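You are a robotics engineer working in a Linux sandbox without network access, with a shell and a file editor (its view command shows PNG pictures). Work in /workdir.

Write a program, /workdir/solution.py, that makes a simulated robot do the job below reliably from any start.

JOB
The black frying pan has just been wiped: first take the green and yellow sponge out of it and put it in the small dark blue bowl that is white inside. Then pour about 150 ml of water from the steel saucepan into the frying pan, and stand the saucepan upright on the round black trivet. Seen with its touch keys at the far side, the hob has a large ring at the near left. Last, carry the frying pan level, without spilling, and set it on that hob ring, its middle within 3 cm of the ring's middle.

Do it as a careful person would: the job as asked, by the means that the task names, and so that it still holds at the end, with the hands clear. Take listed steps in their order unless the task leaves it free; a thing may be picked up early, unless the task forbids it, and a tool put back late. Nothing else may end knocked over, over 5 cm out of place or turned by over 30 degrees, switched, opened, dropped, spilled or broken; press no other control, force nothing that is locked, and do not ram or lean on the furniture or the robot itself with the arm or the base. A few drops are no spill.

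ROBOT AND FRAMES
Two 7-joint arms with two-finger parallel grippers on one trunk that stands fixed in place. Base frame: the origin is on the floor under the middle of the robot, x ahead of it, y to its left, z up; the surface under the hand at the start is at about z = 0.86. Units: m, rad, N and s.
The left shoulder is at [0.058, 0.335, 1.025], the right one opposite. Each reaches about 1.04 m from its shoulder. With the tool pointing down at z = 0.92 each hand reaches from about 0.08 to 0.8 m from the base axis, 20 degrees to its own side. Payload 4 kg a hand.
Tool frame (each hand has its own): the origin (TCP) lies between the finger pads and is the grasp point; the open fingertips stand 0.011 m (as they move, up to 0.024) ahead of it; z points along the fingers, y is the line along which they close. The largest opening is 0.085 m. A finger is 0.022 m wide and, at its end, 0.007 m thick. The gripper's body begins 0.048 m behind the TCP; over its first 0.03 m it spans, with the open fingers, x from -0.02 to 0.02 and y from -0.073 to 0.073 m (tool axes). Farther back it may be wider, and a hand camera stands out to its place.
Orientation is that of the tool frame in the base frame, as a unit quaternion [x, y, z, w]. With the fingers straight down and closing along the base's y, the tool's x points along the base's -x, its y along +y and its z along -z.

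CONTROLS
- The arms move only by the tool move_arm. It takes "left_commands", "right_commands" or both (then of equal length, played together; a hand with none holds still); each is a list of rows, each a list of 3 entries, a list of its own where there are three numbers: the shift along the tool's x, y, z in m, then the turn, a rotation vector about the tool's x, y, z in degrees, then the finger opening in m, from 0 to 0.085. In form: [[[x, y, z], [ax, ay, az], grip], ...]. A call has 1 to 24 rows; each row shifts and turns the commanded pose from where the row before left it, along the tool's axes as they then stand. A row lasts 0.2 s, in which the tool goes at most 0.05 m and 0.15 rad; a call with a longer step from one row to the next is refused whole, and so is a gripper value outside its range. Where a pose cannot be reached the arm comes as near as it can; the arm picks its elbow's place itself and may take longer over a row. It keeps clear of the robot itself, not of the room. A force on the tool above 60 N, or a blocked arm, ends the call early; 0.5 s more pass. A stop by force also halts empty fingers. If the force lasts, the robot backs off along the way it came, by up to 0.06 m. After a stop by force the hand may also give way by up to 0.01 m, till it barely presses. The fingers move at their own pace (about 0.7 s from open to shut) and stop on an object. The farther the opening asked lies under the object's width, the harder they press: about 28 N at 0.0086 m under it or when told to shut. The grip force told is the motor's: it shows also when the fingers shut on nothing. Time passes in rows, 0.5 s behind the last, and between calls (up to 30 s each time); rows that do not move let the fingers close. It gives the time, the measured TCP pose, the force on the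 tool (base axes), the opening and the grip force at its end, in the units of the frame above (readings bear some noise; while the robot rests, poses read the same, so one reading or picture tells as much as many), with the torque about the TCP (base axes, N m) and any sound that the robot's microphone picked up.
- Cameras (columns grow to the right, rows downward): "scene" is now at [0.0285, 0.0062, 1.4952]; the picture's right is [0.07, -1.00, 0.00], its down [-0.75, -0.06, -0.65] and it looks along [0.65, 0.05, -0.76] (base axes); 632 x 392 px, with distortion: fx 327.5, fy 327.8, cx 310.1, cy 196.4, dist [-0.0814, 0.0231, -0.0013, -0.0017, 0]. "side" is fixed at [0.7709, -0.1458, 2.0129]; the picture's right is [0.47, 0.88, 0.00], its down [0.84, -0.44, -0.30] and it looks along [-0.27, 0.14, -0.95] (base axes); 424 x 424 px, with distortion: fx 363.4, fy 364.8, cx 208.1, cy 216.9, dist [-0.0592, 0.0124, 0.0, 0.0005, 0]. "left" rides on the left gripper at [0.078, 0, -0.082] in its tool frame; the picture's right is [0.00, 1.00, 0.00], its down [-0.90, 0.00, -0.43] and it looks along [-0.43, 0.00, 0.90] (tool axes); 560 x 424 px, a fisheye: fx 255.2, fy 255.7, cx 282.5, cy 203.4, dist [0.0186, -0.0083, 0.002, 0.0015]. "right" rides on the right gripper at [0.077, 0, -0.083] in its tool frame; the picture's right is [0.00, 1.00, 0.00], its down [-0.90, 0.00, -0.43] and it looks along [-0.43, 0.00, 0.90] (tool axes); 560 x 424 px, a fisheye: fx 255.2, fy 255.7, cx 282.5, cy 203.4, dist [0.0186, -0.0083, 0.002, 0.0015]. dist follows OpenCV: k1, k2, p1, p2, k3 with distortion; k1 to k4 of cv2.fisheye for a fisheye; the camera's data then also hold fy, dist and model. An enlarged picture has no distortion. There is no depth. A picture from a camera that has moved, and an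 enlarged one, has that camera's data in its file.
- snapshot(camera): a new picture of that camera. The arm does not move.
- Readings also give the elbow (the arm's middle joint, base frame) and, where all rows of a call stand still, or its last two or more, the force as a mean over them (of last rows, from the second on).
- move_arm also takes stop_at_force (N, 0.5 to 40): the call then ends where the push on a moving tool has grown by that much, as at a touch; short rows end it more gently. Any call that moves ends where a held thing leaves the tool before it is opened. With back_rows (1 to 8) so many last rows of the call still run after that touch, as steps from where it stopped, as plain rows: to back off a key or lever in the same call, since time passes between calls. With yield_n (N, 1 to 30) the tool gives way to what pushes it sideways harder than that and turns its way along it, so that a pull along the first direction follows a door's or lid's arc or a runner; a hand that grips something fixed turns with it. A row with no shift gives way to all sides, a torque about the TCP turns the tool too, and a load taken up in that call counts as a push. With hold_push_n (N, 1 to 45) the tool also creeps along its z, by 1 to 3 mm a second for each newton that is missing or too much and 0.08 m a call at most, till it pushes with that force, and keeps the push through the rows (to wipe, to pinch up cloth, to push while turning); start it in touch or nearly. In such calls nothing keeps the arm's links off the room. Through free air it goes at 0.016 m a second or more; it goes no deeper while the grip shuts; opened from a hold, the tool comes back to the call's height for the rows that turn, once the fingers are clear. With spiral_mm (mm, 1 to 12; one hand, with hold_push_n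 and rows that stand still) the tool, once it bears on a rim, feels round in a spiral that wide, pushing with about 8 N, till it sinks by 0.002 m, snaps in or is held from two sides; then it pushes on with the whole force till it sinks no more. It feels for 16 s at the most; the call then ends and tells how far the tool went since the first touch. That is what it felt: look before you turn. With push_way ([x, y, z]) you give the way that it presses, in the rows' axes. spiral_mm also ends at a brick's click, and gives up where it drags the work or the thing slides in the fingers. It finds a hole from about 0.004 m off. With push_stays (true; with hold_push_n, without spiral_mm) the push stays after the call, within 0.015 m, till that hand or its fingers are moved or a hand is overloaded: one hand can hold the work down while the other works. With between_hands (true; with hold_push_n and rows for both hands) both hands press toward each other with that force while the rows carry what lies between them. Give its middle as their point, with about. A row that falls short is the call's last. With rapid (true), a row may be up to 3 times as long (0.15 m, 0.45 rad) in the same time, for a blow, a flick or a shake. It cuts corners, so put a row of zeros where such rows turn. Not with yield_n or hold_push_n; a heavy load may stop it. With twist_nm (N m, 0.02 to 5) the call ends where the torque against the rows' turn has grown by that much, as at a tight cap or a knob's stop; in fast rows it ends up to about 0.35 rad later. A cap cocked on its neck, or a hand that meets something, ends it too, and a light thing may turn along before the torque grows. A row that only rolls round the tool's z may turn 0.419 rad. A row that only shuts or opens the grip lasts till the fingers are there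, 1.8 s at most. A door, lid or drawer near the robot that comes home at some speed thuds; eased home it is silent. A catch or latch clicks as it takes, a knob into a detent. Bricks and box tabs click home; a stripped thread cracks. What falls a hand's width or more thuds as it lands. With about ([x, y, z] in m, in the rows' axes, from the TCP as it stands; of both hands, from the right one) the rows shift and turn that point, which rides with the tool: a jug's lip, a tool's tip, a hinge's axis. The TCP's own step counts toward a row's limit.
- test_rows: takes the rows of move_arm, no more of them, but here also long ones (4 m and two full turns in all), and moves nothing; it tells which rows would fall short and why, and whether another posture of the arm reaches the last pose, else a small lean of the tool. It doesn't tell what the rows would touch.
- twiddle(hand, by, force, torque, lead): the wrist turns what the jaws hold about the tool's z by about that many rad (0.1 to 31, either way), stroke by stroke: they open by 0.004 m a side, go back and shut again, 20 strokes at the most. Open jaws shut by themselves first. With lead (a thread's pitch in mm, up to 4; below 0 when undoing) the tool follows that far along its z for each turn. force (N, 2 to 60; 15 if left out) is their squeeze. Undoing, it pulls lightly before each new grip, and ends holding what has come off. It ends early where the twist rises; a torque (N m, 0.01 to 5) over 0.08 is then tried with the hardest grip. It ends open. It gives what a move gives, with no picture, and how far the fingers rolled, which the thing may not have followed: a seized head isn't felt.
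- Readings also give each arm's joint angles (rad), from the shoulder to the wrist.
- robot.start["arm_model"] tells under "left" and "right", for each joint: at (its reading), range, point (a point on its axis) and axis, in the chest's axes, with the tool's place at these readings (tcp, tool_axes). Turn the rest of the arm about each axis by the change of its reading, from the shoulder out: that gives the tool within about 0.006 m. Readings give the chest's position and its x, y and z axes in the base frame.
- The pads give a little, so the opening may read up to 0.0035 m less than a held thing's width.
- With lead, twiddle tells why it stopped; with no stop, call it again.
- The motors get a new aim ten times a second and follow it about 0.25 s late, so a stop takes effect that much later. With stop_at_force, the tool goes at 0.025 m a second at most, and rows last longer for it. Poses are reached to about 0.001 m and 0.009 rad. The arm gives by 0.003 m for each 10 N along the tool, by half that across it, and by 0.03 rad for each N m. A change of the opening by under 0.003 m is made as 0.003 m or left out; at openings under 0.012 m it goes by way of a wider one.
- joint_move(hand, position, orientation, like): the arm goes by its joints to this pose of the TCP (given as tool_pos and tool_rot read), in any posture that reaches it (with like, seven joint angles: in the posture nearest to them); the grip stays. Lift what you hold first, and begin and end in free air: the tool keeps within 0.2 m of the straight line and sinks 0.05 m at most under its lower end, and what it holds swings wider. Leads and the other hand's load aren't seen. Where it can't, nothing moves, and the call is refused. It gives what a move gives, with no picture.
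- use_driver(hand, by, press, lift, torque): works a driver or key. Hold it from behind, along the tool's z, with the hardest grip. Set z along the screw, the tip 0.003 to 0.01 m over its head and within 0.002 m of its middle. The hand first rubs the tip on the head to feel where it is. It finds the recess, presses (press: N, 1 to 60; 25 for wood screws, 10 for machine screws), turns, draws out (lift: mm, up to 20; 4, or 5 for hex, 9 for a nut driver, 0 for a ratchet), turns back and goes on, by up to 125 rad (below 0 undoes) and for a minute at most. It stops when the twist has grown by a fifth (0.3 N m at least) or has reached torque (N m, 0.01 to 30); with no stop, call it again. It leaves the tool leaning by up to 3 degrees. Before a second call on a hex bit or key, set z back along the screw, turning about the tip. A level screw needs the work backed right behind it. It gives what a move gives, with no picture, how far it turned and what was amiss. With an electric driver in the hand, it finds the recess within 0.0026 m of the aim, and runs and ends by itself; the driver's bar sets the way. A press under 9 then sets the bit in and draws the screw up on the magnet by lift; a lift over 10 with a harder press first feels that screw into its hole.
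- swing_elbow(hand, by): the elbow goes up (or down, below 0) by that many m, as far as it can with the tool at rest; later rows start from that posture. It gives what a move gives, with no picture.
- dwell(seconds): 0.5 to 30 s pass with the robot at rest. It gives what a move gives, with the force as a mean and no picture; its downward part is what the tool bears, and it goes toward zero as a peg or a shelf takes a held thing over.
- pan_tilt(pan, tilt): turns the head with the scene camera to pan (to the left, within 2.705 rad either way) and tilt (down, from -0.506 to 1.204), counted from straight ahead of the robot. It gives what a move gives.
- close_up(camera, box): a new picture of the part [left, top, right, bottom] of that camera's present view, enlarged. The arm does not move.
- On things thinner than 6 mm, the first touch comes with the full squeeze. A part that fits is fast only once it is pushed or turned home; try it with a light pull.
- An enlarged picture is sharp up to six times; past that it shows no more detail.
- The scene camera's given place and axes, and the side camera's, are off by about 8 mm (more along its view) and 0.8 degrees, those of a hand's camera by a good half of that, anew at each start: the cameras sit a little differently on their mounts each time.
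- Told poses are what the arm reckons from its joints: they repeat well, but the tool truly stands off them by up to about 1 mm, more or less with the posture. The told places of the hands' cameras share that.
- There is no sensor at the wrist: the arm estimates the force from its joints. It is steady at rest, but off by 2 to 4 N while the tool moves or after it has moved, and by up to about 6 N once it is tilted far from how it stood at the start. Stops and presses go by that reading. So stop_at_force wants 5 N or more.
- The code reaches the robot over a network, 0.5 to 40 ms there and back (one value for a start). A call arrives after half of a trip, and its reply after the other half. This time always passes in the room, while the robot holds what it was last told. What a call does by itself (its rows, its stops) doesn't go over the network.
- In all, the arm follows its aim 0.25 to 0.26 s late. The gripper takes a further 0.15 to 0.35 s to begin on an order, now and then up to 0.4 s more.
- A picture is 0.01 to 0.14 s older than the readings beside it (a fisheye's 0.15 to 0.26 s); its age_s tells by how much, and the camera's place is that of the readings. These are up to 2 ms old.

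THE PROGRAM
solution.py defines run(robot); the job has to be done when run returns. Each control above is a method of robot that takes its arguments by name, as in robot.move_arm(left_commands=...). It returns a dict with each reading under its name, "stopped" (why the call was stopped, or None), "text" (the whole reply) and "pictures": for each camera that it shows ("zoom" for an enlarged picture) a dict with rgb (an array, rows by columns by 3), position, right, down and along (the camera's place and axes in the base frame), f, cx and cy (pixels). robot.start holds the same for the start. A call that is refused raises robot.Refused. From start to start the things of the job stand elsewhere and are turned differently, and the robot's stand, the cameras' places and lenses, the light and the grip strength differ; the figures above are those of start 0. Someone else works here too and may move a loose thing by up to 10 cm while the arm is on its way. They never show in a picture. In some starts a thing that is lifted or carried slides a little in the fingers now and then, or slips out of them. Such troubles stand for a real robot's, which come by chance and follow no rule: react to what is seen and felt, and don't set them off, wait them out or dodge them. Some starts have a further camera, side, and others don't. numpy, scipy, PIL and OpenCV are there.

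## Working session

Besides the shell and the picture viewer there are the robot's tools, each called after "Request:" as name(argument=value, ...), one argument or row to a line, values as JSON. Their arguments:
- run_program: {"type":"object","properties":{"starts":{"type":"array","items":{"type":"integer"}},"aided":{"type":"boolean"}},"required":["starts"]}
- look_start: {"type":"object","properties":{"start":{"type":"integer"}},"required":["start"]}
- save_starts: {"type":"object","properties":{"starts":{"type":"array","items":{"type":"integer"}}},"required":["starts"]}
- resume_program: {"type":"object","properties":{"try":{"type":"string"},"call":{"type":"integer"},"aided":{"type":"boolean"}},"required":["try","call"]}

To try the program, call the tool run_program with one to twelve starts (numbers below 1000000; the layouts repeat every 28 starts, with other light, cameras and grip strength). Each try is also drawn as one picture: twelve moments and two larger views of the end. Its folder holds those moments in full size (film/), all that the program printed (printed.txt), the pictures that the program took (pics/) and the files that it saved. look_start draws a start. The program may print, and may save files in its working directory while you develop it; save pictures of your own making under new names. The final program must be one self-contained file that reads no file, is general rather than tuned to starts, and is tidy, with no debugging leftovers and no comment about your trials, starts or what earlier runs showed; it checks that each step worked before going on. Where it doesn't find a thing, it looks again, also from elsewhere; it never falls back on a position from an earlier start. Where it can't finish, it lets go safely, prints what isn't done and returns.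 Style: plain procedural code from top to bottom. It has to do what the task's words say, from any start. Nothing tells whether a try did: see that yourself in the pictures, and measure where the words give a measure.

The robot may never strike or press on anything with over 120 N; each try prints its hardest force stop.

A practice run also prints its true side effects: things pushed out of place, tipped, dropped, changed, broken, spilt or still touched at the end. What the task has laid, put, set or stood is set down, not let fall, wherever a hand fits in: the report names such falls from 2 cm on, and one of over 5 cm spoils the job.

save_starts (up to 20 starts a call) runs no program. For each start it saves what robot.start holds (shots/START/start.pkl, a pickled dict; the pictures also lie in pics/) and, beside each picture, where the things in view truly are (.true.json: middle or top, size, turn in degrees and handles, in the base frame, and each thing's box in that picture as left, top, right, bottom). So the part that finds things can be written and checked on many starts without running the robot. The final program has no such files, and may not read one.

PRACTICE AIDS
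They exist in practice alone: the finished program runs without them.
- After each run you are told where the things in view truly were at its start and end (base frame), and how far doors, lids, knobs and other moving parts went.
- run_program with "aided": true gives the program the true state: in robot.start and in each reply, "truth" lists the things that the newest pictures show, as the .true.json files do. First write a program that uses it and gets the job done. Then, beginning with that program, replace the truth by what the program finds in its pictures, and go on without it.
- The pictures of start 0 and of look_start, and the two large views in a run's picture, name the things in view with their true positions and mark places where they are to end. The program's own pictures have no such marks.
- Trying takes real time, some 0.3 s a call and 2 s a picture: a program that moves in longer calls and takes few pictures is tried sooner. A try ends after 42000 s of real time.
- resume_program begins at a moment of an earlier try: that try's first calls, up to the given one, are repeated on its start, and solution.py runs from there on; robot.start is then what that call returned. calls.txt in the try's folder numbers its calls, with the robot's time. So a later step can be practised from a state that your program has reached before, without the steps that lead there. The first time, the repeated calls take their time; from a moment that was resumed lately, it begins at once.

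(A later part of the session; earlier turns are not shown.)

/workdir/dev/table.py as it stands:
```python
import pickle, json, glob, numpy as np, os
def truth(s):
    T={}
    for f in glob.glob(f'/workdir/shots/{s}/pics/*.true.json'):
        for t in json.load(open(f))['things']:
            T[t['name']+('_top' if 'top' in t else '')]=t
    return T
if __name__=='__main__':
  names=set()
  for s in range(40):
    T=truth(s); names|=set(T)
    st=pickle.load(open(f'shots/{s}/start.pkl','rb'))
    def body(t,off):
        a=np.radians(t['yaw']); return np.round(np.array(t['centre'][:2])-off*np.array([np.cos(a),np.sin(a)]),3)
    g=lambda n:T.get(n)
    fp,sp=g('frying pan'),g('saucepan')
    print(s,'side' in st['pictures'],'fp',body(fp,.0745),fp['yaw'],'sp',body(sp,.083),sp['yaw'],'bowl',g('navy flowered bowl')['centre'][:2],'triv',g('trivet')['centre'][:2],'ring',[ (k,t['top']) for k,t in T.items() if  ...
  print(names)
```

```bash
cd /workdir/dev; cat p5_job.py
```

```text
# ---------------------------------------------------------------- looking

def spot_in(bot, cam, name, near, within, least, by_looks):
    """Find the named thing in the picture and note where it is and which way it faces; tells if it was seen."""
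    if name == "sponge":
        found = sponge_in(cam, near, within)
        if found:
            bot.place[name], bot.facing[name] = found
        return found is not None
    others = [bot.place[other] for other in ("frying pan", "saucepan", "bowl") if other != name and other in bot.place]
    spots = [spot for score, spot in round_things(cam, name, near, within, by_looks)
             if score > least and (name in ("ring", "trivet") or all(apart(spot, other) > 0.12 for other in others))]
    if not spots:
        return False
    # The hob has two large rings: with its keys at the far side, the one asked for is the nearer and farther left.
    bot.place[name] = max(spots, key=lambda spot: spot[1] - spot[0]) if name == "ring" else spots[0]
    return True


def note_handle(bot, cam, name):
    """Add this picture's evidence for the handle's direction to what is left of the earlier pictures'."""
    bot.evidence[name] = 0.5 * bot.evidence.get(name, 0) + handle_scores(cam, name, bot.place[name])
    bot.facing[name] = float(bot.evidence[name].argmax())


def views(bot):
    """Pictures of the whole counter, from one place after another."""
    park_both(bot)
    for pan in (-0.05, -0.45, 0.35):
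        bot.now = bot.robot.pan_tilt(pan=pan, tilt=0.87)
        yield picture(bot, "scene")
    for hand, y in zip(HANDS, (0.15, -0.3)):
        pose = shift([0.62, y, 1.15]) @ turn("y", -35) @ turn("x", 180)
        swing_to(bot, hand, pose, joint_room(bot.arm[hand], [pose])[1])
        cam = picture(bot, hand)
        park(bot, hand)
        yield cam


def survey(bot, names):
    """Find these things anew, with both hands out of the way."""
    missing = list(names)
    near = {name: np.array([0.6, 0.0, FOOT.get(name, HOB + 0.006 + SPONGE_HEIGHT)]) for name in names}
    for name in names:
        near[name][2] = bot.place.pop(name, near[name])[2]
    for cam in views(bot):
        for name in list(missing):
            if spot_in(bot, cam, name, near[name], 0.7, CLEARLY[name], True):
                missing.remove(name)
                if name in HANDLE:
                    bot.evidence.pop(name, None)
                    note_handle(bot, cam, name)
        if not missing:
            return
    raise RuntimeError("cannot find the " + " or the ".join(missing))


def look_again(bot, camera, name, with_handle=False):
    """Look for a thing around its last place; gives how far it is from there, or None if it isn't seen."""
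    before, cam = bot.place[name], picture(bot, camera)
    if not spot_in(bot, cam, name, before, 0.14, PARTLY[name], camera == "scene"):
        return None
    if with_handle and name in HANDLE:
        note_handle(bot, cam, name)
    return apart(bot.place[name], before)


def look_down(bot, hand, name):
    """Bring the empty hand over a thing to see more exactly where it is."""
    arm = bot.arm[hand]
    pose = hovering(arm, shift(bot.place[name]) @ turn("x", 180))
    swing_to(bot, hand, pose, joint_room(arm, [pose])[1])
    if look_again(bot, hand, name) is None:
        raise RuntimeError("the %s is not where it was" % name)


# ---------------------------------------------------------------- taking and putting down

def back_off(pose, distance):
    return pose @ shift([0, 0, -distance])


def holding(bot):
    hand = bot.load and bot.load.hand
    return hand and bot.now[hand + "_width"] > 0.001 and bot.now[hand + "_grasp_force"] > 1.5


def take(bot, name, route, choices, opening, shut):
    """Come over the thing, follow it if it has been moved, and close the fingers on it."""
    for _ in range(4):
        plan = choose(bot, route, choices)
        if plan is None:
            raise RuntimeError("the %s is out of reach" % name)
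        hand, expected = plan.hand, plan.grasp
        park(bot, HANDS[1 - HANDS.index(hand)])
        swing_to(bot, hand, plan.path[0], plan.joints)
        if look_again(bot, hand, name, with_handle=True) is None:
            raise RuntimeError("the %s is not where it was" % name)
        plan = choose(bot, route, [plan.choice], from_here=True)
        if plan is None or separation(plan.grasp, expected)[0] > 0.05 or separation(plan.grasp, expected)[1] > 25:
            continue
        bot.grip[hand] = opening
        move(bot, hand, back_off(plan.grasp, plan.gap))
        moved = look_again(bot, hand, name)
        if moved is not None and moved < 0.015:
            break
        move(bot, hand, plan.path[0])
    else:
        raise RuntimeError("the %s does not stay in one place" % name)
    if feel_to(bot, hand, plan.grasp, 12) and separation(bot.aim[hand], plan.grasp)[0] > 0.008:
        raise RuntimeError("the fingers met something above the %s" % name)
    set_grip(bot, hand, shut)
    bot.load = SimpleNamespace(hand=hand, name=name, hold=plan.hold, first_hold=plan.hold, opening=opening,
                               trail=[plan.grasp @ np.linalg.inv(plan.hold)])
    if not holding(bot):
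        raise RuntimeError("the fingers missed the %s" % name)
    return plan


def carry(bot, goal, speed=0.08):
    """Move the load to its goal pose and check that it is still held."""
    load = bot.load
    load.trail.append(goal)
    move(bot, load.hand, goal, speed, load.hold)
    if not holding(bot):
        raise RuntimeError("the %s slipped out" % load.name)


def check_hold(bot, wait=0.5):
    """See how the vessel hangs in the fingers, so that later moves allow for sag and sliding; gives its water."""
    load, aim = bot.load, bot.aim[bot.load.hand]
    for seconds in (wait, 2, 2):
        bot.now = bot.robot.dwell(seconds=seconds)
        cam, tool = picture(bot, load.hand), tool_pose(bot, load.hand)
        pose, score, ml = fit_held(cam, tool, load.name, aim @ np.linalg.inv(load.hold))
        if score > HELD_CLEARLY[load.name]:
            break
    else:
        raise RuntimeError("cannot make out the %s in the fingers" % load.name)
    hold = np.linalg.solve(pose, aim)
    distance, angle = separation(hold, load.hold)
    if distance > 0.005 or angle > 1.5:
        load.hold = hold
    distance, angle = separation(hold, load.first_hold)
    if distance > 0.022 or angle > 20:
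        raise RuntimeError("the %s has slid too far in the fingers" % load.name)
    return ml


def release(bot):
    """Open the fingers and draw them back."""
    hand, opening = bot.load.hand, bot.load.opening
    bot.load = None
    set_grip(bot, hand, opening)
    move(bot, hand, pulled_in(bot.arm[hand], back_off(bot.aim[hand], 0.06)), 0.06)
    move(bot, hand, hovering(bot.arm[hand], bot.aim[hand]))


def set_down(bot, goal):
    """Lower the vessel onto its goal until it is borne, let go, and see where it stands."""
    hand, name = bot.load.hand, bot.load.name
    if not feel_to(bot, hand, shift(-0.012 * UP) @ goal @ bot.load.hold, 10):
        raise RuntimeError("nothing bears the %s" % name)
    if bot.aim[hand][2, 3] > (goal @ bot.load.hold)[2, 3] + 0.015:
        raise RuntimeError("something is in the way of the %s" % name)
    release(bot)
    bot.place[name] = goal[:3, 3]
    if look_again(bot, hand, name, with_handle=True) is None:
        raise RuntimeError("the %s does not stand where it was put" % name)


def take_back(bot):
    """Carry the load back the way it came."""
    if holding(bot):
        for pose in bot.load.trail[-2:0:-1]:
            move(bot, bot.load.hand, pose, 0.06, bot.load.hold)


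def lower_load(bot):
    """Lower the load, upright, until something bears it."""
    if holding(bot):
        hand, rest = bot.load.hand, bot.load.trail[0] @ bot.load.hold
        rest[:2, 3] = bot.aim[hand][:2, 3]
        if apart(bot.aim[hand][:3, 3], (bot.load.trail[0] @ bot.load.hold)[:3, 3]) > 0.05:
            rest[:3, :3] = bot.aim[hand][:3, :3]
        feel_to(bot, hand, shift(-0.012 * UP) @ rest, 10)


def free_hands(bot):
    if bot.load:
        release(bot)
    for hand in HANDS:
        if bot.aim[hand][2, 3] < 1.0:
            move(bot, hand, pulled_in(bot.arm[hand], back_off(bot.aim[hand], 0.06)), 0.06)


def attempt(bot, what, action):
    """Do the action; if it goes wrong, say why and give False."""
    try:
        action(bot)
    except (RuntimeError, bot.robot.Refused) as trouble:
        print("While %s: %s." % (what, trouble))
        return False
    return True


# ---------------------------------------------------------------- the sponge

def sponge_route(bot, hand, side, pick_lean, drop_lean, swing):
    """Take the sponge across its width and put it into the bowl end first, as it is too long to lie flat there."""
    arm, bowl = bot.arm[hand], bot.place["bowl"]
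    facing = bot.facing["sponge"] + 180 * round((side - bot.facing["sponge"]) / 180)
    sponge = shift(bot.place["sponge"]) @ turn("z", facing)
    hold = shift([0.015, 0, -0.009]) @ turn("y", -pick_lean) @ turn("x", 180)
    grasp = sponge @ hold
    way = azimuth(bowl - arm.shoulder) + swing
    drop = shift(bowl + 0.012 * heading(way) + 0.078 * UP) @ turn("z", way) @ turn("y", -drop_lean) @ turn("x", 180)
    stand_off = shift(bowl - 0.15 * heading(way) + 0.18 * UP) @ turn("z", way) @ turn("y", -32) @ turn("x", 180)
    stand_off = pulled_in(arm, stand_off)
    above = shift(0.07 * UP - 0.01 * heading(way)) @ drop
    path = [hovering(arm, grasp), back_off(grasp, 0.045), grasp, pulled_in(arm, shift(0.11 * UP) @ grasp),
            stand_off, above, drop]
    cost = abs(pick_lean) / 40 + abs(drop_lean - pick_lean - 55) / 30 + abs(swing) / 60
    cost += crowding(bot, [grasp, between(stand_off, above, 0.5), drop], ["saucepan"])
    cost += crowding(bot, [drop], ["frying pan"])
    return SimpleNamespace(hand=hand, path=path, cost=cost, grasp=grasp, hold=hold, gap=0.045)


def sponge_is_in_bowl(bot, camera):
    cam, rim = picture(bot, camera), bot.place["bowl"] + EDGES["bowl"][0][1] * UP
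    mask = np.logical_or(*sponge_colours(cam)).astype(np.float32)
    return sample(mask, project(cam, rim + disc(0.04, 0))).mean() > 0.4


def sponge_to_bowl(bot):
    survey(bot, ["frying pan", "saucepan", "bowl", "sponge"])
    in_pan = apart(bot.place["sponge"], bot.place["frying pan"]) < 0.1
    bot.place["sponge"][2] = (HOB + 0.006 if in_pan else COUNTER) + SPONGE_HEIGHT
    facing = bot.facing["sponge"]
    choices = list(product(HANDS, (facing, facing + 180), (0, -12, 12), (35, 45, 55, 65), (0, -25, 25)))
    plan = take(bot, "sponge", sponge_route, choices, 0.085, 0.048)
    hand, choice, bot.load.hold, bot.load.trail = plan.hand, plan.choice, np.eye(4), [plan.grasp]
    carry(bot, back_off(plan.grasp, 0.04))
    carry(bot, plan.path[3])
    for _ in range(3):
        carry(bot, plan.path[4], 0.12)
        if look_again(bot, hand, "bowl") is None:
            raise RuntimeError("the bowl is not where it was")
        plan = sponge_route(bot, *choice)
        carry(bot, plan.path[5])
        # From here the sponge hides the bowl, unless that has been moved.
        if (look_again(bot, hand, "bowl") or 0) < 0.015:
            break
    else:
        raise RuntimeError("the bowl does not stay in one place")
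    feel_to(bot, hand, plan.path[6], 8)
    release(bot)
    look_again(bot, hand, "bowl")
    if not sponge_is_in_bowl(bot, hand):
        raise RuntimeError("the sponge did not stay in the bowl")


# ---------------------------------------------------------------- the saucepan

def pinch(radius, height, side, lean, slant):
    """The tool's pose on a vessel's wall, in the vessel's frame, whose x points at the grip."""
    return shift([radius, 0, height]) @ turn("y", slant) @ turn("x", lean) @ turn("z", 90 * side) @ turn("x", 180)


def tilted(pan, way, tilt, along=0.04, height=None):
    """The saucepan tilted away from its grip, its heel so far along from the frying pan's middle."""
    height = max(0.887, 0.935 - 0.062 * np.tan(np.radians(tilt))) if height is None else height
    heel = np.r_[pan[:2], height] + along * heading(way)
    return shift(heel) @ turn("z", way) @ turn("y", -tilt) @ shift([0.0855, 0, 0])


def way_in(pan, way):
    """The saucepan's poses from beside the frying pan to half tilted above it."""
    return [tilted(pan, way, 0, -0.315, 0.897), tilted(pan, way, 0, -0.315, 0.927), tilted(pan, way, 25, -0.07, 0.927)]


def saucepan_route(bot, offset, side, lean, swing):
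    """Pinch the rim near the handle, where the weight turns the saucepan least, and pour over the far side."""
    arm, pan = bot.arm["right"], bot.place["frying pan"]
    pot = shift(bot.place["saucepan"]) @ turn("z", bot.facing["saucepan"] + offset)
    hold = pinch(0.0845, 0.068, side, lean, 0)
    way = azimuth(pan - arm.shoulder) + swing
    loaded = [pot, shift(0.037 * UP) @ pot, *way_in(pan, way), tilted(pan, way, 38), tilted(pan, way, 64)]
    grasp = pot @ hold
    cost = (abs(offset) - 35) / 25 + abs(lean) / 30 + abs(swing) / 80 + crowding(bot, [grasp], ["frying pan", "bowl"])
    return SimpleNamespace(hand="right", path=[hovering(arm, grasp), back_off(grasp, 0.05)] + [p @ hold for p in loaded],
                           cost=cost, grasp=grasp, hold=hold, gap=0.05, way=way)


def trivet_route(bot, handle, offset):
    goal = shift(np.r_[bot.place["trivet"][:2], TRIVET_TOP]) @ turn("z", handle + offset)
    path = [bot.aim["right"], shift(0.02 * UP) @ goal @ bot.load.hold, hovering(bot.arm["right"], goal @ bot.load.hold)]
    return SimpleNamespace(hand="right", path=path, cost=abs(handle + 25) / 60, goal=goal)


def pour(bot, way):
    """Tilt the saucepan slowly over the frying pan until it holds POUR_ML less than it did."""
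    for _ in range(3):
        beside, raised, half = way_in(bot.place["frying pan"], way)
        carry(bot, beside)
        carry(bot, raised)
        moved = look_again(bot, "right", "frying pan")
        if moved is None:
            raise RuntimeError("the frying pan is not where it was")
        if moved < 0.04:
            break
    else:
        raise RuntimeError("the frying pan does not stay in one place")
    pan, kept = bot.place["frying pan"], len(bot.load.trail)
    check_hold(bot)
    half = way_in(pan, way)[2]
    carry(bot, half, 0.06)
    rest = brim_tilt(check_hold(bot, 2)) - 7
    carry(bot, tilted(pan, way, rest), 0.04)
    left = check_hold(bot, 4)
    if bot.keep_ml is None:
        bot.keep_ml = left - POUR_ML
    tilt = brim_tilt(left) - 3
    carry(bot, tilted(pan, way, tilt), 0.005)
    while left > bot.keep_ml + 4 and tilt < brim_tilt(bot.keep_ml) + 6:
        tilt += np.clip(0.8 * (brim_tilt(bot.keep_ml) - brim_tilt(left)), 0.3, 3.0)
        bot.load.trail.pop()
        carry(bot, tilted(pan, way, tilt), POUR_SPEED)
        left = check_hold(bot, 2.5)
    carry(bot, tilted(pan, way, rest), 0.015)
    poured = bot.keep_ml + POUR_ML - check_hold(bot, 3)
    print("Poured %.0f ml." % poured)
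    bot.poured = poured > POUR_ML - 20
    del bot.load.trail[kept:]
    carry(bot, half, 0.06)
    carry(bot, raised, 0.06)
    carry(bot, beside, 0.06)
    del bot.load.trail[kept - 1:]


def pour_and_stand(bot):
    survey(bot, ["frying pan", "saucepan", "trivet"])
    look_down(bot, "right", "trivet")
    choices = list(product((-35, 35, -48, 48, -62, 62), (1, -1), (0, -12, 12), (0, -20, 20)))
    plan = take(bot, "saucepan", saucepan_route, choices, 0.04, 0.0)
    carry(bot, shift(0.037 * UP) @ bot.load.trail[0], 0.03)
    check_hold(bot)
    if not bot.poured:
        pour(bot, plan.way)
    for _ in range(3):
        place = choose(bot, trivet_route, product(range(-100, 81, 15), plan.choice[:1]), from_here=True)
        if place is None:
            raise RuntimeError("the trivet is out of reach")
        carry(bot, shift(0.02 * UP) @ place.goal)
        # From here the saucepan hides the trivet, unless that has been moved.
        picture(bot, "scene")
        if (look_again(bot, "right", "trivet") or 0) < 0.025:
            break
    else:
        raise RuntimeError("the trivet does not stay in one place")
    check_hold(bot)
    set_down(bot, place.goal)
    if apart(bot.place["saucepan"], bot.place["trivet"]) > 0.03:
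        raise RuntimeError("the saucepan is off the trivet's middle")
    if not bot.poured:
        raise RuntimeError("too little was poured")


# ---------------------------------------------------------------- the frying pan

def pan_route(bot, offset, side, spin):
    """Pinch the slanting wall near the handle and keep the pan level."""
    arm, facing = bot.arm["left"], bot.facing["frying pan"] + offset
    pan, goal = shift(bot.place["frying pan"]) @ turn("z", facing), shift(bot.pan_goal) @ turn("z", facing + spin)
    hold = pinch(0.113, 0.033, side, 0, 32)
    grasp, lift = pan @ hold, shift(0.02 * UP)
    path = [hovering(arm, back_off(grasp, 0.1)), back_off(grasp, 0.045), grasp, lift @ grasp, lift @ goal @ hold,
            hovering(arm, back_off(goal @ hold, 0.06))]
    cost = (abs(offset) - 35) / 25 + abs(spin) / 40 + crowding(bot, [grasp], ["saucepan", "bowl"])
    return SimpleNamespace(hand="left", path=path, cost=cost, grasp=grasp, hold=hold, gap=0.045, goal=goal)


def carry_pan(bot, place):
    bot.pan_goal = place
    plan = take(bot, "frying pan", pan_route, list(product((35, -35, 50, -50), (1, -1), (0, -30, 30))), 0.035, 0.0)
    start = bot.load.trail[0]
    for part in (0, 0.5, 1):
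        carry(bot, shift(0.02 * UP) @ between(start, plan.goal, part), 0.05)
        check_hold(bot)
    carry(bot, shift(0.015 * UP) @ plan.goal, 0.05)
    set_down(bot, plan.goal)


def pan_to_ring(bot):
    if "ring" in bot.place:
        survey(bot, ["frying pan"])
    else:
        survey(bot, ["frying pan", "ring"])
        look_down(bot, "left", "ring")
    carry_pan(bot, bot.place["ring"])
    if apart(bot.place["frying pan"], bot.place["ring"]) > 0.016:
        raise RuntimeError("the frying pan is off the ring's middle")


# ---------------------------------------------------------------- the job

def run(robot):
    bot = SimpleNamespace(robot=robot, now=robot.start, place={}, facing={}, evidence={}, load=None,
                          keep_ml=None, poured=False, pan_goal=None, grip=dict.fromkeys(HANDS, 0.085),
                          arm={hand: arm_model(robot.start, hand) for hand in HANDS})
    bot.aim = {hand: tool_pose(bot, hand) for hand in HANDS}
    steps = [("putting the sponge in the bowl", sponge_to_bowl),
             ("pouring the water and standing the saucepan on the trivet", pour_and_stand),
             ("setting the frying pan on the ring", pan_to_ring)]
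    tries = 0
    while steps and tries < 5:
        if attempt(bot, *steps[0]):
            steps, tries = steps[1:], 0
        else:
            tries += 1
            for action in (take_back, lower_load, free_hands):
                attempt(bot, "letting go", action)
    attempt(bot, "clearing the hands", park_both)
    print("Not done: %s." % "; ".join(what for what, _ in steps) if steps else "The job is done.")
```

```bash
cd /workdir/dev; cat e11.py; cat t6.py; cat util.py
```

```text
# ======== experiment
import os, re
_S = int(re.findall(r"start(\d+)", os.getcwd())[-1])
# pan tilt (None: not gripped), pivot lift, pour rate
_V = {58: (0, 0.015, 5), 60: (0, 0.0165, 1.2), 56: (0, 0, 1.2), 61: (5, 0.003, 1.2), 88: (10, 0.003, 1.2), 86: (10, 0.003, 5), 64: (10, 0.003, 0.5),
      65: (10, 0.014, 1.2), 89: (16, 0.003, 1.2), 68: (16, 0.003, 4), 92: (None, 0, 14), 96: (5, 0.014, 5)}[_S]
_Z = []
_T0 = _time.time()
def _s_play(out, dt, bot, hand, *a):
    print("  play", hand, bot.now["time_s"], "real %.0f" % (_time.time() - _T0), bot.now["left_wrist_force"], bot.now["right_wrist_force"], out or "")
play = _wrap(play, _s_play)
def _zoom(bot, cams, pan, tag):
    for camera, half in (("scene", 95), ("left", 150)):
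        u, v = project(cams[camera], pan + 0.02 * UP)
        H, W = cams[camera]["rgb"].shape[:2]
        box = [int(max(u - half, 0)), int(max(v - 0.8 * half, 0)), int(min(u + half, W - 1)), int(min(v + 0.8 * half, H - 1))]
        if camera == "left" and _V[0] is None: continue
        r = bot.robot.close_up(camera=camera, box=box)
        _Z.append((camera, tag, bot.now["time_s"], cv2.imencode(".jpg", r["pictures"]["zoom"]["rgb"], [1, 92])[1]))
    print("  zoom", tag, bot.now["time_s"], "real %.0f" % (_time.time() - _T0))
    _pk.dump(_Z, open("zoom.pkl", "wb"))
class Done(Exception): pass
def pour_and_stand(bot):
    if bot.now["time_s"] > 100: raise Done()
    survey(bot, ["frying pan", "saucepan"])
    lean, lift, rate = _V
    if lean is None:
        look_down(bot, "left", "frying pan"); park(bot, "left")
    else:
        bot.pan_goal = bot.place["frying pan"]
        take(bot, "frying pan", pan_route, list(product((50, 35), (1, -1), (0,))), 0.035, 0.0)
    pan, held, bot.load = bot.place["frying pan"], bot.load, None
    keep = globals()["park"]; globals()["park"] = lambda *a: None
    try:
        plan = take(bot, "saucepan", saucepan_route, list(product((-35, -48, -62), (1, -1), (0, -12, 12), (0, -20, 20))), 0.04, 0.0)
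    finally:
        globals()["park"] = keep
    carry(bot, shift(0.037 * UP) @ bot.load.trail[0], 0.04)
    check_hold(bot)
    way = plan.way
    spot = pan + (0.045 if lean else 0) * heading(way - 90)
    beside, raised, half = way_in(spot, way)
    carry(bot, beside); carry(bot, raised)
    check_hold(bot)
    carry(bot, tilted(spot, way, 25, 0.0, 0.94), 0.07)
    def pan_to(lean, lift, speed):
        if held: move(bot, "left", shift(lift * UP) @ held.trail[0] @ shift([-0.096, 0, 0]) @ turn("y", -lean) @ shift([0.096, 0, 0]), speed, held.hold)
    pan_to(lean, lift, 0.03)
    tilt = brim_tilt(check_hold(bot, 1)) - 6
    along, z = 0.025, 0.9 + max(lift - 0.005, 0) + 0.0005 * (lean or 0)
    carry(bot, tilted(spot, way, tilt, along, z + 0.005), 0.04)
    bot.now = bot.robot.dwell(seconds=1.5)
    aim = bot.aim["right"]
    pose, score, ml = fit_held(picture(bot, "right"), tool_pose(bot, "right"), "saucepan", aim @ np.linalg.inv(bot.load.hold))
    bot.load.hold = np.linalg.solve(pose, aim)
    cams = {c: picture(bot, c) for c in ("scene", "left")}
    tilt = brim_tilt(ml) - 1
    carry(bot, tilted(spot, way, tilt, along, z), 0.01)
    _zoom(bot, cams, pan, "start")
    def ramp(by, rows):
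        nonlocal tilt
        play(bot, "right", [tilted(spot, way, tilt + by * (k + 1) / rows, along, z) @ bot.load.hold for k in range(rows)]); tilt += by
        _zoom(bot, cams, pan, "%.1f" % (tilt - brim_tilt(ml)))
    total = brim_tilt(ml - 150) + 2 - tilt
    if rate > 10:
        ramp(total + 6, 5); ramp(-8, 3); ramp(0, 2); ramp(0, 2)
    else:
        legs = int(np.ceil(total / rate / 2.6))
        for _ in range(legs): ramp(total / legs, max(int((total / legs / rate - 0.4) / 0.2), 3))
        ramp(0, 4); ramp(0, 4)
    carry(bot, tilted(spot, way, 30, 0.0, 0.935), 0.04)
    _zoom(bot, cams, pan, "back")
    for _ in range(2):
        bot.now = bot.robot.dwell(seconds=2); _zoom(bot, cams, pan, "wait")
    fit_held(picture(bot, "right"), tool_pose(bot, "right"), "saucepan", bot.aim["right"] @ np.linalg.inv(bot.load.hold))
    picture(bot, "scene"); picture(bot, "left")
    if held:
        pan_to(0, 0.001, 0.02); _zoom(bot, cams, pan, "down")
        set_grip(bot, "left", 0.03); _zoom(bot, cams, pan, "open")
        for _ in range(2):
            bot.now = bot.robot.dwell(seconds=1.5); _zoom(bot, cams, pan, "wait")
    picture(bot, "scene")
    raise Done()
_run0 = _run
def _run(robot):
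    try: _run0(robot)
    except Done: print("real %.0f" % (_time.time() - _T0))
_look = look_again
def look_again(bot, camera, name, with_handle=False):
    if name == "bowl" and bot.load and apart(bot.aim[camera][:3, 3], bot.place["bowl"]) < 0.03: return None
    return _look(bot, camera, name, with_handle)
PARTLY["bowl"] = 0.33; HELD_CLEARLY["saucepan"] = 0.28
import sys,time; sys.path.insert(0,'/workdir/dev')
from util import *
from table import truth
from geo import centres
exec(open('/workdir/dev/main.py').read())
for s in range(28):
    st=pickle.load(open(f'shots/{s}/start.pkl','rb')); T=truth(s); C=centres(T)
    bot=SimpleNamespace(now=st,arm={h:arm_model(st,h) for h in HANDS},facing={'sponge':90,'frying pan':70,'saucepan':T['saucepan']['yaw']})
    bot.place={n:np.r_[C[k],FOOT[n]] for n,k in {'frying pan':'fp','saucepan':'sp','bowl':'bowl','trivet':'triv','ring':'ring'}.items()}
    bot.place['sponge']=np.r_[C['fp'],0.902]; bot.pan_goal=bot.place['ring']
    out=[];t=time.time()
    for route,ch in((sponge_route,product(HANDS, (90,270), (0, -12, 12), (35, 45, 55, 65), (0, -25, 25))),(saucepan_route,product((-35, 35, -48, 48, -62, 62), (1, -1), (0, -12, 12), (0, -20, 20))),(pan_route,product((35, -35, 50, -50), (1, -1), (0, -30, 30)))):
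        p=choose(bot,route,list(ch)); out.append(p and '%s c%.1f r%.2f'%(p.choice,p.cost,joint_room(bot.arm[p.hand],p.path)[0]))
    print(s,*out,'%.0fs'%(time.time()-t))
import json, pickle, glob, sys, numpy as np, cv2
from PIL import Image
def load(f):
    c=json.load(open(f[:-4]+'.json'))
    for k in('position','right','down','along'): c[k]=np.array(c[k])
    c['rgb']=np.array(Image.open(f).convert('RGB')); return c
def save(im,f='/workdir/dev/m.png'): Image.fromarray(np.ascontiguousarray(im)).save(f)
def tile(ims,cols):
    H=max(i.shape[0] for i in ims); W=max(i.shape[1] for i in ims); rows=(len(ims)+cols-1)//cols
    M=np.zeros((rows*H,cols*W,3),np.uint8)
    for k,i in enumerate(ims):
        if i.ndim==2: i=np.dstack([i]*3)
        r,c=divmod(k,cols); M[r*H:r*H+i.shape[0],c*W:c*W+i.shape[1]]=i
    return M
def dots(im,uv,col,sc=1):
    for u,v in np.reshape(uv,(-1,2)):
        x,y=int(round((u+.5)*sc-.5)),int(round((v+.5)*sc-.5))
        if 0<=x<im.shape[1] and 0<=y<im.shape[0]: im[y:y+2 if sc>1 else y+1,x:x+2 if sc>1 else x+1]=col
def big(im,sc=2,gain=1.): return cv2.resize(np.clip(im*float(gain),0,255).astype(np.uint8),None,fx=sc,fy=sc,interpolation=cv2.INTER_CUBIC)
def text(im,s,y=14): cv2.putText(im,str(s),(3,y),0,0.5,(255,255,0),1); return im
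```

```bash
cd /workdir; ls runs | tail -30; cat runs/020_start88/log.txt | cut -c1-220; cat dev/table.py dev/geo.py; python3 dev/table.py 2>/dev/null | head -40
```

```text
018_start62
018_start63
018_start64
018_start65
018_start67
018_start68
019_start56
019_start58
019_start60
019_start61
019_start64
019_start65
019_start68
019_start86
019_start88
019_start89
019_start92
019_start96
020_start56
020_start58
020_start60
020_start61
020_start64
020_start65
020_start68
020_start86
020_start88
020_start89
020_start92
020_start96
  #0 scene frying pan [('0.80', [0, -11]), ('0.40', [28, -53])] 
     handle 69.0 70.0
  #0 scene saucepan [('0.89', [-53, 287]), ('0.77', [-7, -13])] 
     handle 268.0 -90.0
  #0 scene bowl [('0.77', [-9, -19]), ('0.52', [-255, 339])] 
  #0 scene sponge (array([ -7., -12.]), 90)
  plan sponge_route (('right', 270.0, -12, 45, 0), 0.37, [0.4, 0.5, -0.0, 1.1, -0.2, 1.4, -2.0]) 0.1s
  #1 right sponge (array([ 0., -6.]), 90)
  plan sponge_route (('right', 270.0, -12, 45, 0), 0.37, [0.4, 0.5, -0.0, 1.1, -0.2, 1.4, -2.0]) 0.0s
  play right 30.2 real 35 [-1.2, -1.2, -0.2] [-0.7, 1.0, 1.8] 
  #2 right sponge (array([-1., -8.]), 90)
  play right 33.0 real 41 [-1.3, -1.0, 0.0] [0.5, 0.9, 2.1] 
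  feel t 33.0 False left 0.7 mm [0.5, 0.9, 2.1] None
  play right 34.9 real 46 [-1.1, -1.1, 0.0] [-0.2, 0.8, 3.9] 
  grip 0.048 0.0499 6.5 [0.407, 0.672, -0.026, 1.424, -0.213, 0.967, -1.887]
  play right 36.6 real 56 [-1.1, -1.1, 0.0] [-0.2, 0.2, -1.0] 
  play right 38.5 real 65 [-1.3, -1.0, 0.0] [0.6, -0.2, -1.0] 
  play right 43.6 real 91 [-1.0, -0.8, 0.0] [0.3, 1.1, -0.3] 
  #3 right bowl [('0.64', [2, 5]), ('0.23', [-45, 21])] 
  play right 47.5 real 112 [-0.9, -0.8, 0.1] [0.1, 0.5, 3.0] 
  play right 51.4 real 130 [-0.8, -0.7, 0.1] [-0.4, 0.0, 3.7] 
  feel t 51.4 False left 1.3 mm [-0.4, 0.0, 3.7] None
  play right 53.5 real 137 [-0.9, -0.8, 0.2] [-0.6, 0.0, 2.8] 
  grip 0.085 0.085 0.0 [-0.11, 0.723, -0.07, 1.475, 0.188, 0.162, -0.152]
  play right 55.6 real 140 [-1.1, -0.9, 0.1] [1.7, 0.0, 0.1] 
  play right 57.4 real 141 [-1.0, -0.7, 0.2] [1.9, -0.5, -0.1] 
  #4 right bowl [('0.81', [-1, -1]), ('0.26', [-58, 93])] 
  #6 scene frying pan [('0.79', [0, -11]), ('0.34', [19, 241])] 
     handle 69.0 70.0
  #6 scene saucepan [('0.76', [-7, -13]), ('0.59', [-52, 287])] 
     handle 268.0 -90.0
  plan pan_route ((35, -1, 0), 0.0, [0.1, 0.3, -0.0, 1.6, -0.6, 1.1, -0.1]) 0.0s
  #7 left frying pan [('0.66', [2, -6]), ('0.53', [3, -1])] 
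     handle 70.0 70.0
  plan pan_route ((35, -1, 0), 0.0, [0.1, 0.3, -0.0, 1.7, -0.6, 1.1, -0.1]) 0.0s
  play left 70.6 real 158 [-1.9, -1.2, -0.7] [0.3, 2.6, 0.1] 
  #8 left frying pan [('0.56', [2, -5]), ('0.22', [35, -23])] 
  play left 73.7 real 162 [-1.1, -0.1, -1.1] [0.3, 2.6, 0.1] 
  feel t 73.7 False left 0.7 mm [-1.1, -0.1, -1.1] None
  play left 76.2 real 166 [-0.3, 0.2, -1.6] [0.3, 2.7, 0.1] 
  grip 0.0 0.0039 33.5 [0.131, 0.529, -0.129, 1.855, -0.759, 0.625, 0.103]
  plan saucepan_route ((-35, 1, 0, 0), 0.0, [-0.2, 0.3, -0.0, 1.5, 0.0, 1.4, -0.5]) 0.1s
  #9 right saucepan [('0.58', [3, -4]), ('0.14', [84, -11])] 
     handle 270.0 -90.0
  plan saucepan_route ((-35, 1, 0, 0), 0.0, [-0.2, 0.3, -0.0, 1.4, 0.0, 1.4, -0.5]) 0.0s
  play right 80.9 real 174 [0.0, -0.6, -1.6] [0.2, 0.3, 1.1] 
  #10 right saucepan [('0.57', [3, -4]), ('0.26', [2, 28])] 
  play right 84.2 real 178 [-0.3, -0.9, -1.8] [0.9, 0.4, 2.9] 
  feel t 84.2 False left 1.1 mm [0.9, 0.4, 2.9] None
  play right 85.9 real 182 [-0.3, -1.1, -1.8] [-0.6, 4.7, 1.7] 
  grip 0.0 0.0039 33.6 [-0.188, 0.422, -0.042, 1.726, -0.007, 0.981, -0.447]
  play right 87.9 real 186 [-0.2, -0.9, -1.9] [1.0, 0.9, -9.6] 
  #11 t 89 held saucepan score 0.39 change 5.4 mm 2.5 deg z 68 tilt 2.5 true 3 foot 0.886 w 0.0035 fz -9.4 ml 220 brim 54.0
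  play right 95.1 real 201 [-0.5, -1.6, -2.0] [0.5, 0.5, -9.2] 
  play right 100.0 real 212 [-0.8, -1.2, -1.6] [1.1, -1.9, -9.1] 
  play right 101.7 real 215 [-0.6, -1.4, -1.7] [-0.5, 0.6, -11.3] 
  #12 t 103 held saucepan score 0.43 change 7.4 mm 3.9 deg z 63 tilt 3.9 true 5 foot 0.909 w 0.0039 fz -11.3 ml 351 brim 45.6
  play right 108.0 real 230 [-1.5, -1.6, -1.6] [0.2, 1.1, -8.9] 
  play right 112.1 real 272 [-1.9, -1.6, -1.7] [-0.4, -0.9, -9.2] 
  play left 114.2 real 277 [-2.0, -1.9, -5.9] [0.4, 0.4, -7.6] 
  #13 t 116 held saucepan score 0.44 change 1.6 mm 0.3 deg z 64 tilt 25.3 true 26 foot 0.918 w 0.0035 fz -7.5 ml 377 brim 44.2
  play right 119.9 real 410 [-2.1, -1.8, -6.0] [1.2, 1.4, -7.9] 
  #14 t 122 held saucepan score 0.33 change 2.4 mm 1.2 deg z 63 tilt 39.4 true 40 foot 0.882 w 0.0035 fz -7.9 ml 365 brim 44.8
  play right 125.5 real 698 [-2.0, -1.3, -5.9] [-0.4, 1.6, -8.7] 
  zoom start 125.5 real 703
  play right 127.7 real 817 [-2.1, -1.5, -5.8] [0.3, 1.0, -9.2] 
  zoom 1.5 127.7 real 821
  play right 130.6 real 1047 [-1.9, -1.9, -6.1] [-0.2, 1.0, -8.2] 
  zoom 4.1 130.6 real 1058
  play right 132.7 real 1244 [-1.5, -1.8, -6.1] [1.7, 0.2, -7.1] 
  zoom 6.6 132.7 real 1251
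  play right 134.9 real 1431 [-1.4, -1.9, -6.5] [0.5, 1.2, -7.6] 
  zoom 9.1 134.9 real 1439
  play right 137.2 real 1638 [-1.5, -1.8, -6.6] [1.1, -0.3, -6.0] 
  zoom 11.6 137.2 real 1645
  play right 138.6 real 1741 [-1.2, -1.8, -6.4] [1.0, 0.1, -6.2] 
  zoom 11.6 138.6 real 1749
  play right 139.9 real 1832 [-1.1, -1.8, -6.5] [1.0, 0.0, -6.1] 
  zoom 11.6 139.9 real 1840
  play right 143.5 real 2060 [-1.5, -2.1, -6.2] [1.5, -0.6, -5.1] 
  zoom back 143.5 real 2066
  zoom wait 146.1 real 2175
  zoom wait 148.6 real 2269
  #17 t 149 held saucepan score 0.39 change 1.1 mm 0.4 deg z 63 tilt 29.9 true 31 foot 0.91 w 0.0035 fz -5.5 ml 233 brim 53.0
  play left 152.6 real 2409 [-0.7, -2.3, -8.0] [0.7, -0.2, -5.5] 
  zoom down 152.6 real 2414
  play left 154.3 real 2428 [-1.5, -2.0, -2.1] [0.4, 0.3, -6.0] 
  grip 0.03 0.03 0.1 [0.122, 0.525, -0.138, 1.857, -0.768, 0.625, 0.11]
  zoom open 154.3 real 2431
  zoom wait 156.4 real 2438
  zoom wait 158.4 real 2445
real 2446
import pickle, json, glob, numpy as np, os
def truth(s):
    T={}
    for f in glob.glob(f'/workdir/shots/{s}/pics/*.true.json'):
        for t in json.load(open(f))['things']:
            T[t['name']+('_top' if 'top' in t else '')]=t
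    return T
if __name__=='__main__':
  names=set()
  for s in range(40):
    T=truth(s); names|=set(T)
    st=pickle.load(open(f'shots/{s}/start.pkl','rb'))
    def body(t,off):
        a=np.radians(t['yaw']); return np.round(np.array(t['centre'][:2])-off*np.array([np.cos(a),np.sin(a)]),3)
    g=lambda n:T.get(n)
    fp,sp=g('frying pan'),g('saucepan')
    print(s,'side' in st['pictures'],'fp',body(fp,.0745),fp['yaw'],'sp',body(sp,.083),sp['yaw'],'bowl',g('navy flowered bowl')['centre'][:2],'triv',g('trivet')['centre'][:2],'ring',[ (k,t['top']) for k,t in T.items() if 'ring' in k][0][1], 'spg',g('sponge')['centre'], sp['size'],sp['foot_top_z'])
  print(names)
import sys; sys.path.insert(0,'/workdir/dev')
exec(open('/workdir/dev/lib0.py').read())
from table import truth
from PIL import Image
def centres(T):
    def body(t,off):
        a=np.radians(t['yaw']); return np.array(t['centre'][:2])-off*np.array([np.cos(a),np.sin(a)])
    return dict(fp=body(T['frying pan'],.0745),sp=body(T['saucepan'],.083),bowl=np.array(T['navy flowered bowl']['centre'][:2]),triv=np.array(T['trivet']['centre'][:2]),ring=np.array(T['hob back right ring_top']['top'][:2]))
if __name__=='__main__':
  rs=np.arange(0.02,0.135,0.001); zs=np.arange(0.86,0.97,0.002); al=np.linspace(0,2*np.pi,90,endpoint=False)
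  acc={k:np.zeros((len(zs),len(rs))) for k in('fp','sp','bowl','triv','ring')}
  for s in range(40):
    st=pickle.load(open(f'/workdir/shots/{s}/start.pkl','rb')); C=centres(truth(s))
    for cn in('left','right','scene','side'):
        cam=st['pictures'][cn]; g=cv2.GaussianBlur(np.log(cam['rgb'].astype(np.float32).mean(2)+15),(0,0),0.7)
        for k,c in C.items():
            Z,R_,A=np.meshgrid(zs,rs,al,indexing='ij')
            P=np.stack([c[0]+R_*np.cos(A),c[1]+R_*np.sin(A),Z],-1)
            uv=project(cam,P).astype(np.float32).reshape(-1,len(al),2)
            I=cv2.remap(g,uv[...,0],uv[...,1],cv2.INTER_LINEAR,borderMode=cv2.BORDER_REPLICATE).reshape(Z.shape)
            gr=np.gradient(I,axis=1)/0.001; gt=(np.roll(I,1,2)-np.roll(I,-1,2))/(2*R_*(al[1]))
            acc[k]+=((gr**2-gt**2)/(gr**2+gt**2+15**2)).mean(2)
  ims=[]
  for k,a in acc.items():
    a=a/160
    pk=(a==cv2.dilate(a,np.ones((7,7))))
    print(k,[(round(rs[j],3),round(zs[i],3),round(a[i,j],3)) for i,j in sorted(zip(*np.nonzero(pk)),key=lambda t:-a[t])[:5]])
    ims.append(cv2.resize(np.clip(a[::-1]/a.max(),0,1)*255,None,fx=4,fy=4).astype(np.uint8))
  Image.fromarray(np.vstack(ims)).save('/workdir/dev/m.png')
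0 True fp [0.596 0.075] 70.0 sp [ 0.59 -0.22] -90.0 bowl [0.939, 0.106] triv [0.331, -0.236] ring [0.398, 0.37, 0.866] spg [0.596, 0.074, 0.886] [0.344, 0.178, 0.097] [0.86, 0.957]
1 True fp [0.596 0.075] 70.0 sp [ 0.691 -0.355] 18.0 bowl [0.952, -0.038] triv [0.326, -0.199] ring [0.398, 0.37, 0.866] spg [0.596, 0.074, 0.886] [0.344, 0.178, 0.097] [0.86, 0.957]
2 True fp [0.596 0.025] 70.0 sp [ 0.59 -0.27] -90.0 bowl [0.891, -0.307] triv [0.358, -0.259] ring [0.398, 0.32, 0.866] spg [0.596, 0.025, 0.886] [0.344, 0.178, 0.097] [0.86, 0.957]
3 True fp [ 0.546 -0.025] 70.0 sp [ 0.728 -0.359] -173.0 bowl [0.918, -0.06] triv [0.266, -0.255] ring [0.348, 0.27, 0.866] spg [0.546, -0.026, 0.886] [0.344, 0.178, 0.097] [0.86, 0.957]
4 True fp [ 0.546 -0.025] 70.0 sp [ 0.54 -0.32] -90.0 bowl [0.797, -0.381] triv [0.254, -0.3] ring [0.348, 0.27, 0.866] spg [0.546, -0.025, 0.886] [0.344, 0.178, 0.097] [0.86, 0.957]
5 True fp [ 0.546 -0.025] 70.0 sp [ 0.54 -0.32] -90.0 bowl [0.811, -0.447] triv [0.308, -0.346] ring [0.348, 0.27, 0.866] spg [0.546, -0.025, 0.886] [0.344, 0.178, 0.097] [0.86, 0.957]
6 True fp [0.596 0.075] 70.0 sp [ 0.59 -0.22] -90.0 bowl [0.982, -0.171] triv [0.374, -0.263] ring [0.398, 0.37, 0.866] spg [0.596, 0.074, 0.886] [0.344, 0.178, 0.097] [0.86, 0.957]
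7 True fp [0.646 0.025] 70.0 sp [ 0.64 -0.27] -90.0 bowl [0.963, -0.33] triv [0.423, -0.274] ring [0.448, 0.32, 0.866] spg [0.646, 0.025, 0.886] [0.344, 0.178, 0.097] [0.86, 0.957]
8 True fp [ 0.546 -0.025] 70.0 sp [ 0.54 -0.32] -90.0 bowl [0.931, -0.039] triv [0.265, -0.284] ring [0.348, 0.27, 0.866] spg [0.546, -0.026, 0.886] [0.344, 0.178, 0.097] [0.86, 0.957]
9 True fp [0.596 0.025] 70.0 sp [ 0.59 -0.27] -90.0 bowl [0.915, -0.185] triv [0.317, -0.241] ring [0.398, 0.32, 0.866] spg [0.596, 0.025, 0.886] [0.344, 0.178, 0.097] [0.86, 0.957]
10 True fp [0.646 0.025] 70.0 sp [ 0.717 -0.431] 83.0 bowl [0.959, -0.259] triv [0.392, -0.259] ring [0.448, 0.32, 0.866] spg [0.646, 0.024, 0.886] [0.344, 0.178, 0.097] [0.86, 0.957]
11 True fp [0.596 0.025] 70.0 sp [ 0.59 -0.27] -90.0 bowl [0.923, -0.379] triv [0.363, -0.302] ring [0.398, 0.32, 0.866] spg [0.596, 0.024, 0.886] [0.344, 0.178, 0.097] [0.86, 0.957]
12 True fp [0.546 0.025] 70.0 sp [ 0.54 -0.27] -90.0 bowl [0.838, -0.31] triv [0.251, -0.328] ring [0.348, 0.32, 0.866] spg [0.546, 0.024, 0.886] [0.344, 0.178, 0.097] [0.86, 0.957]
13 True fp [0.596 0.025] 70.0 sp [ 0.59 -0.27] -90.0 bowl [0.881, -0.2] triv [0.334, -0.251] ring [0.398, 0.32, 0.866] spg [0.596, 0.025, 0.886] [0.344, 0.178, 0.097] [0.86, 0.957]
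14 True fp [0.546 0.075] 70.0 sp [ 0.54 -0.22] -90.0 bowl [0.958, -0.259] triv [0.286, -0.211] ring [0.348, 0.37, 0.866] spg [0.546, 0.074, 0.886] [0.344, 0.178, 0.097] [0.86, 0.957]
15 True fp [0.596 0.025] 70.0 sp [ 0.684 -0.354] -7.0 bowl [0.902, -0.013] triv [0.379, -0.312] ring [0.398, 0.32, 0.866] spg [0.596, 0.025, 0.886] [0.344, 0.178, 0.097] [0.86, 0.957]
16 True fp [0.596 0.025] 70.0 sp [ 0.566 -0.27 ] 2.0 bowl [0.901, -0.066] triv [0.327, -0.282] ring [0.398, 0.32, 0.866] spg [0.596, 0.025, 0.886] [0.344, 0.178, 0.097] [0.86, 0.957]
17 True fp [0.596 0.025] 70.0 sp [ 0.59 -0.27] -90.0 bowl [0.944, -0.29] triv [0.314, -0.254] ring [0.398, 0.32, 0.866] spg [0.596, 0.024, 0.886] [0.344, 0.178, 0.097] [0.86, 0.957]
18 True fp [0.546 0.075] 70.0 sp [ 0.652 -0.369] 6.0 bowl [0.933, -0.044] triv [0.295, -0.217] ring [0.348, 0.37, 0.866] spg [0.546, 0.075, 0.886] [0.344, 0.178, 0.097] [0.86, 0.957]
19 True fp [0.596 0.025] 70.0 sp [ 0.59 -0.27] -90.0 bowl [0.956, 0.006] triv [0.343, -0.289] ring [0.398, 0.32, 0.866] spg [0.596, 0.024, 0.886] [0.344, 0.178, 0.097] [0.86, 0.957]
20 True fp [0.596 0.075] 70.0 sp [ 0.694 -0.344] -18.0 bowl [0.961, 0.093] triv [0.452, -0.222] ring [0.398, 0.37, 0.866] spg [0.596, 0.074, 0.886] [0.344, 0.178, 0.097] [0.86, 0.957]
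21 True fp [ 0.596 -0.025] 70.0 sp [ 0.59 -0.32] -90.0 bowl [0.981, -0.223] triv [0.347, -0.324] ring [0.398, 0.27, 0.866] spg [0.596, -0.026, 0.886] [0.344, 0.178, 0.097] [0.86, 0.957]
22 True fp [0.596 0.025] 70.0 sp [ 0.679 -0.419] 28.0 bowl [0.978, -0.033] triv [0.311, -0.245] ring [0.398, 0.32, 0.866] spg [0.596, 0.025, 0.886] [0.344, 0.178, 0.097] [0.86, 0.957]
23 True fp [0.596 0.075] 70.0 sp [ 0.59 -0.22] -90.0 bowl [0.832, -0.252] triv [0.354, -0.252] ring [0.398, 0.37, 0.866] spg [0.596, 0.074, 0.886] [0.344, 0.178, 0.097] [0.86, 0.957]
24 True fp [0.646 0.025] 70.0 sp [ 0.64 -0.27] -90.0 bowl [0.923, -0.236] triv [0.407, -0.262] ring [0.448, 0.32, 0.866] spg [0.646, 0.024, 0.886] [0.344, 0.178, 0.097] [0.86, 0.957]
25 True fp [0.596 0.075] 70.0 sp [ 0.59 -0.22] -90.0 bowl [0.89, 0.097] triv [0.362, -0.247] ring [0.398, 0.37, 0.866] spg [0.596, 0.074, 0.886] [0.344, 0.178, 0.097] [0.86, 0.957]
26 True fp [0.596 0.025] 70.0 sp [ 0.59 -0.27] -90.0 bowl [0.917, -0.236] triv [0.372, -0.257] ring [0.398, 0.32, 0.866] spg [0.596, 0.025, 0.886] [0.344, 0.178, 0.097] [0.86, 0.957]
27 True fp [0.596 0.025] 70.0 sp [ 0.59 -0.27] -90.0 bowl [0.996, -0.225] triv [0.347, -0.283] ring [0.398, 0.32, 0.866] spg [0.596, 0.025, 0.886] [0.344, 0.178, 0.097] [0.86, 0.957]
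28 True fp [0.596 0.075] 70.0 sp [ 0.59 -0.22] -90.0 bowl [0.939, 0.106] triv [0.331, -0.236] ring [0.398, 0.37, 0.866] spg [0.596, 0.074, 0.886] [0.344, 0.178, 0.097] [0.86, 0.957]
29 True fp [0.596 0.075] 70.0 sp [ 0.691 -0.355] 18.0 bowl [0.952, -0.038] triv [0.326, -0.199] ring [0.398, 0.37, 0.866] spg [0.596, 0.075, 0.886] [0.344, 0.178, 0.097] [0.86, 0.957]
30 True fp [0.596 0.025] 70.0 sp [ 0.59 -0.27] -90.0 bowl [0.891, -0.307] triv [0.358, -0.259] ring [0.398, 0.32, 0.866] spg [0.596, 0.024, 0.886] [0.344, 0.178, 0.097] [0.86, 0.957]
31 True fp [ 0.546 -0.025] 70.0 sp [ 0.728 -0.359] -173.0 bowl [0.918, -0.06] triv [0.266, -0.255] ring [0.348, 0.27, 0.866] spg [0.546, -0.026, 0.886] [0.344, 0.178, 0.097] [0.86, 0.957]
32 True fp [ 0.546 -0.025] 70.0 sp [ 0.54 -0.32] -90.0 bowl [0.797, -0.381] triv [0.254, -0.3] ring [0.348, 0.27, 0.866] spg [0.546, -0.025, 0.886] [0.344, 0.178, 0.097] [0.86, 0.957]
33 True fp [ 0.546 -0.025] 70.0 sp [ 0.54 -0.32] -90.0 bowl [0.811, -0.447] triv [0.308, -0.346] ring [0.348, 0.27, 0.866] spg [0.546, -0.025, 0.886] [0.344, 0.178, 0.097] [0.86, 0.957]
34 True fp [0.596 0.075] 70.0 sp [ 0.59 -0.22] -90.0 bowl [0.982, -0.171] triv [0.374, -0.263] ring [0.398, 0.37, 0.866] spg [0.596, 0.074, 0.886] [0.344, 0.178, 0.097] [0.86, 0.957]
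35 True fp [0.646 0.025] 70.0 sp [ 0.64 -0.27] -90.0 bowl [0.963, -0.33] triv [0.423, -0.274] ring [0.448, 0.32, 0.866] spg [0.646, 0.024, 0.886] [0.344, 0.178, 0.097] [0.86, 0.957]
36 True fp [ 0.546 -0.025] 70.0 sp [ 0.54 -0.32] -90.0 bowl [0.931, -0.039] triv [0.265, -0.284] ring [0.348, 0.27, 0.866] spg [0.546, -0.025, 0.886] [0.344, 0.178, 0.097] [0.86, 0.957]
37 True fp [0.596 0.025] 70.0 sp [ 0.59 -0.27] -90.0 bowl [0.915, -0.185] triv [0.317, -0.241] ring [0.398, 0.32, 0.866] spg [0.596, 0.024, 0.886] [0.344, 0.178, 0.097] [0.86, 0.957]
38 True fp [0.646 0.025] 70.0 sp [ 0.717 -0.431] 83.0 bowl [0.959, -0.259] triv [0.392, -0.259] ring [0.448, 0.32, 0.866] spg [0.646, 0.024, 0.886] [0.344, 0.178, 0.097] [0.86, 0.957]
39 True fp [0.596 0.025] 70.0 sp [ 0.59 -0.27] -90.0 bowl [0.923, -0.379] triv [0.363, -0.302] ring [0.398, 0.32, 0.866] spg [0.596, 0.025, 0.886] [0.344, 0.178, 0.097] [0.86, 0.957]
```

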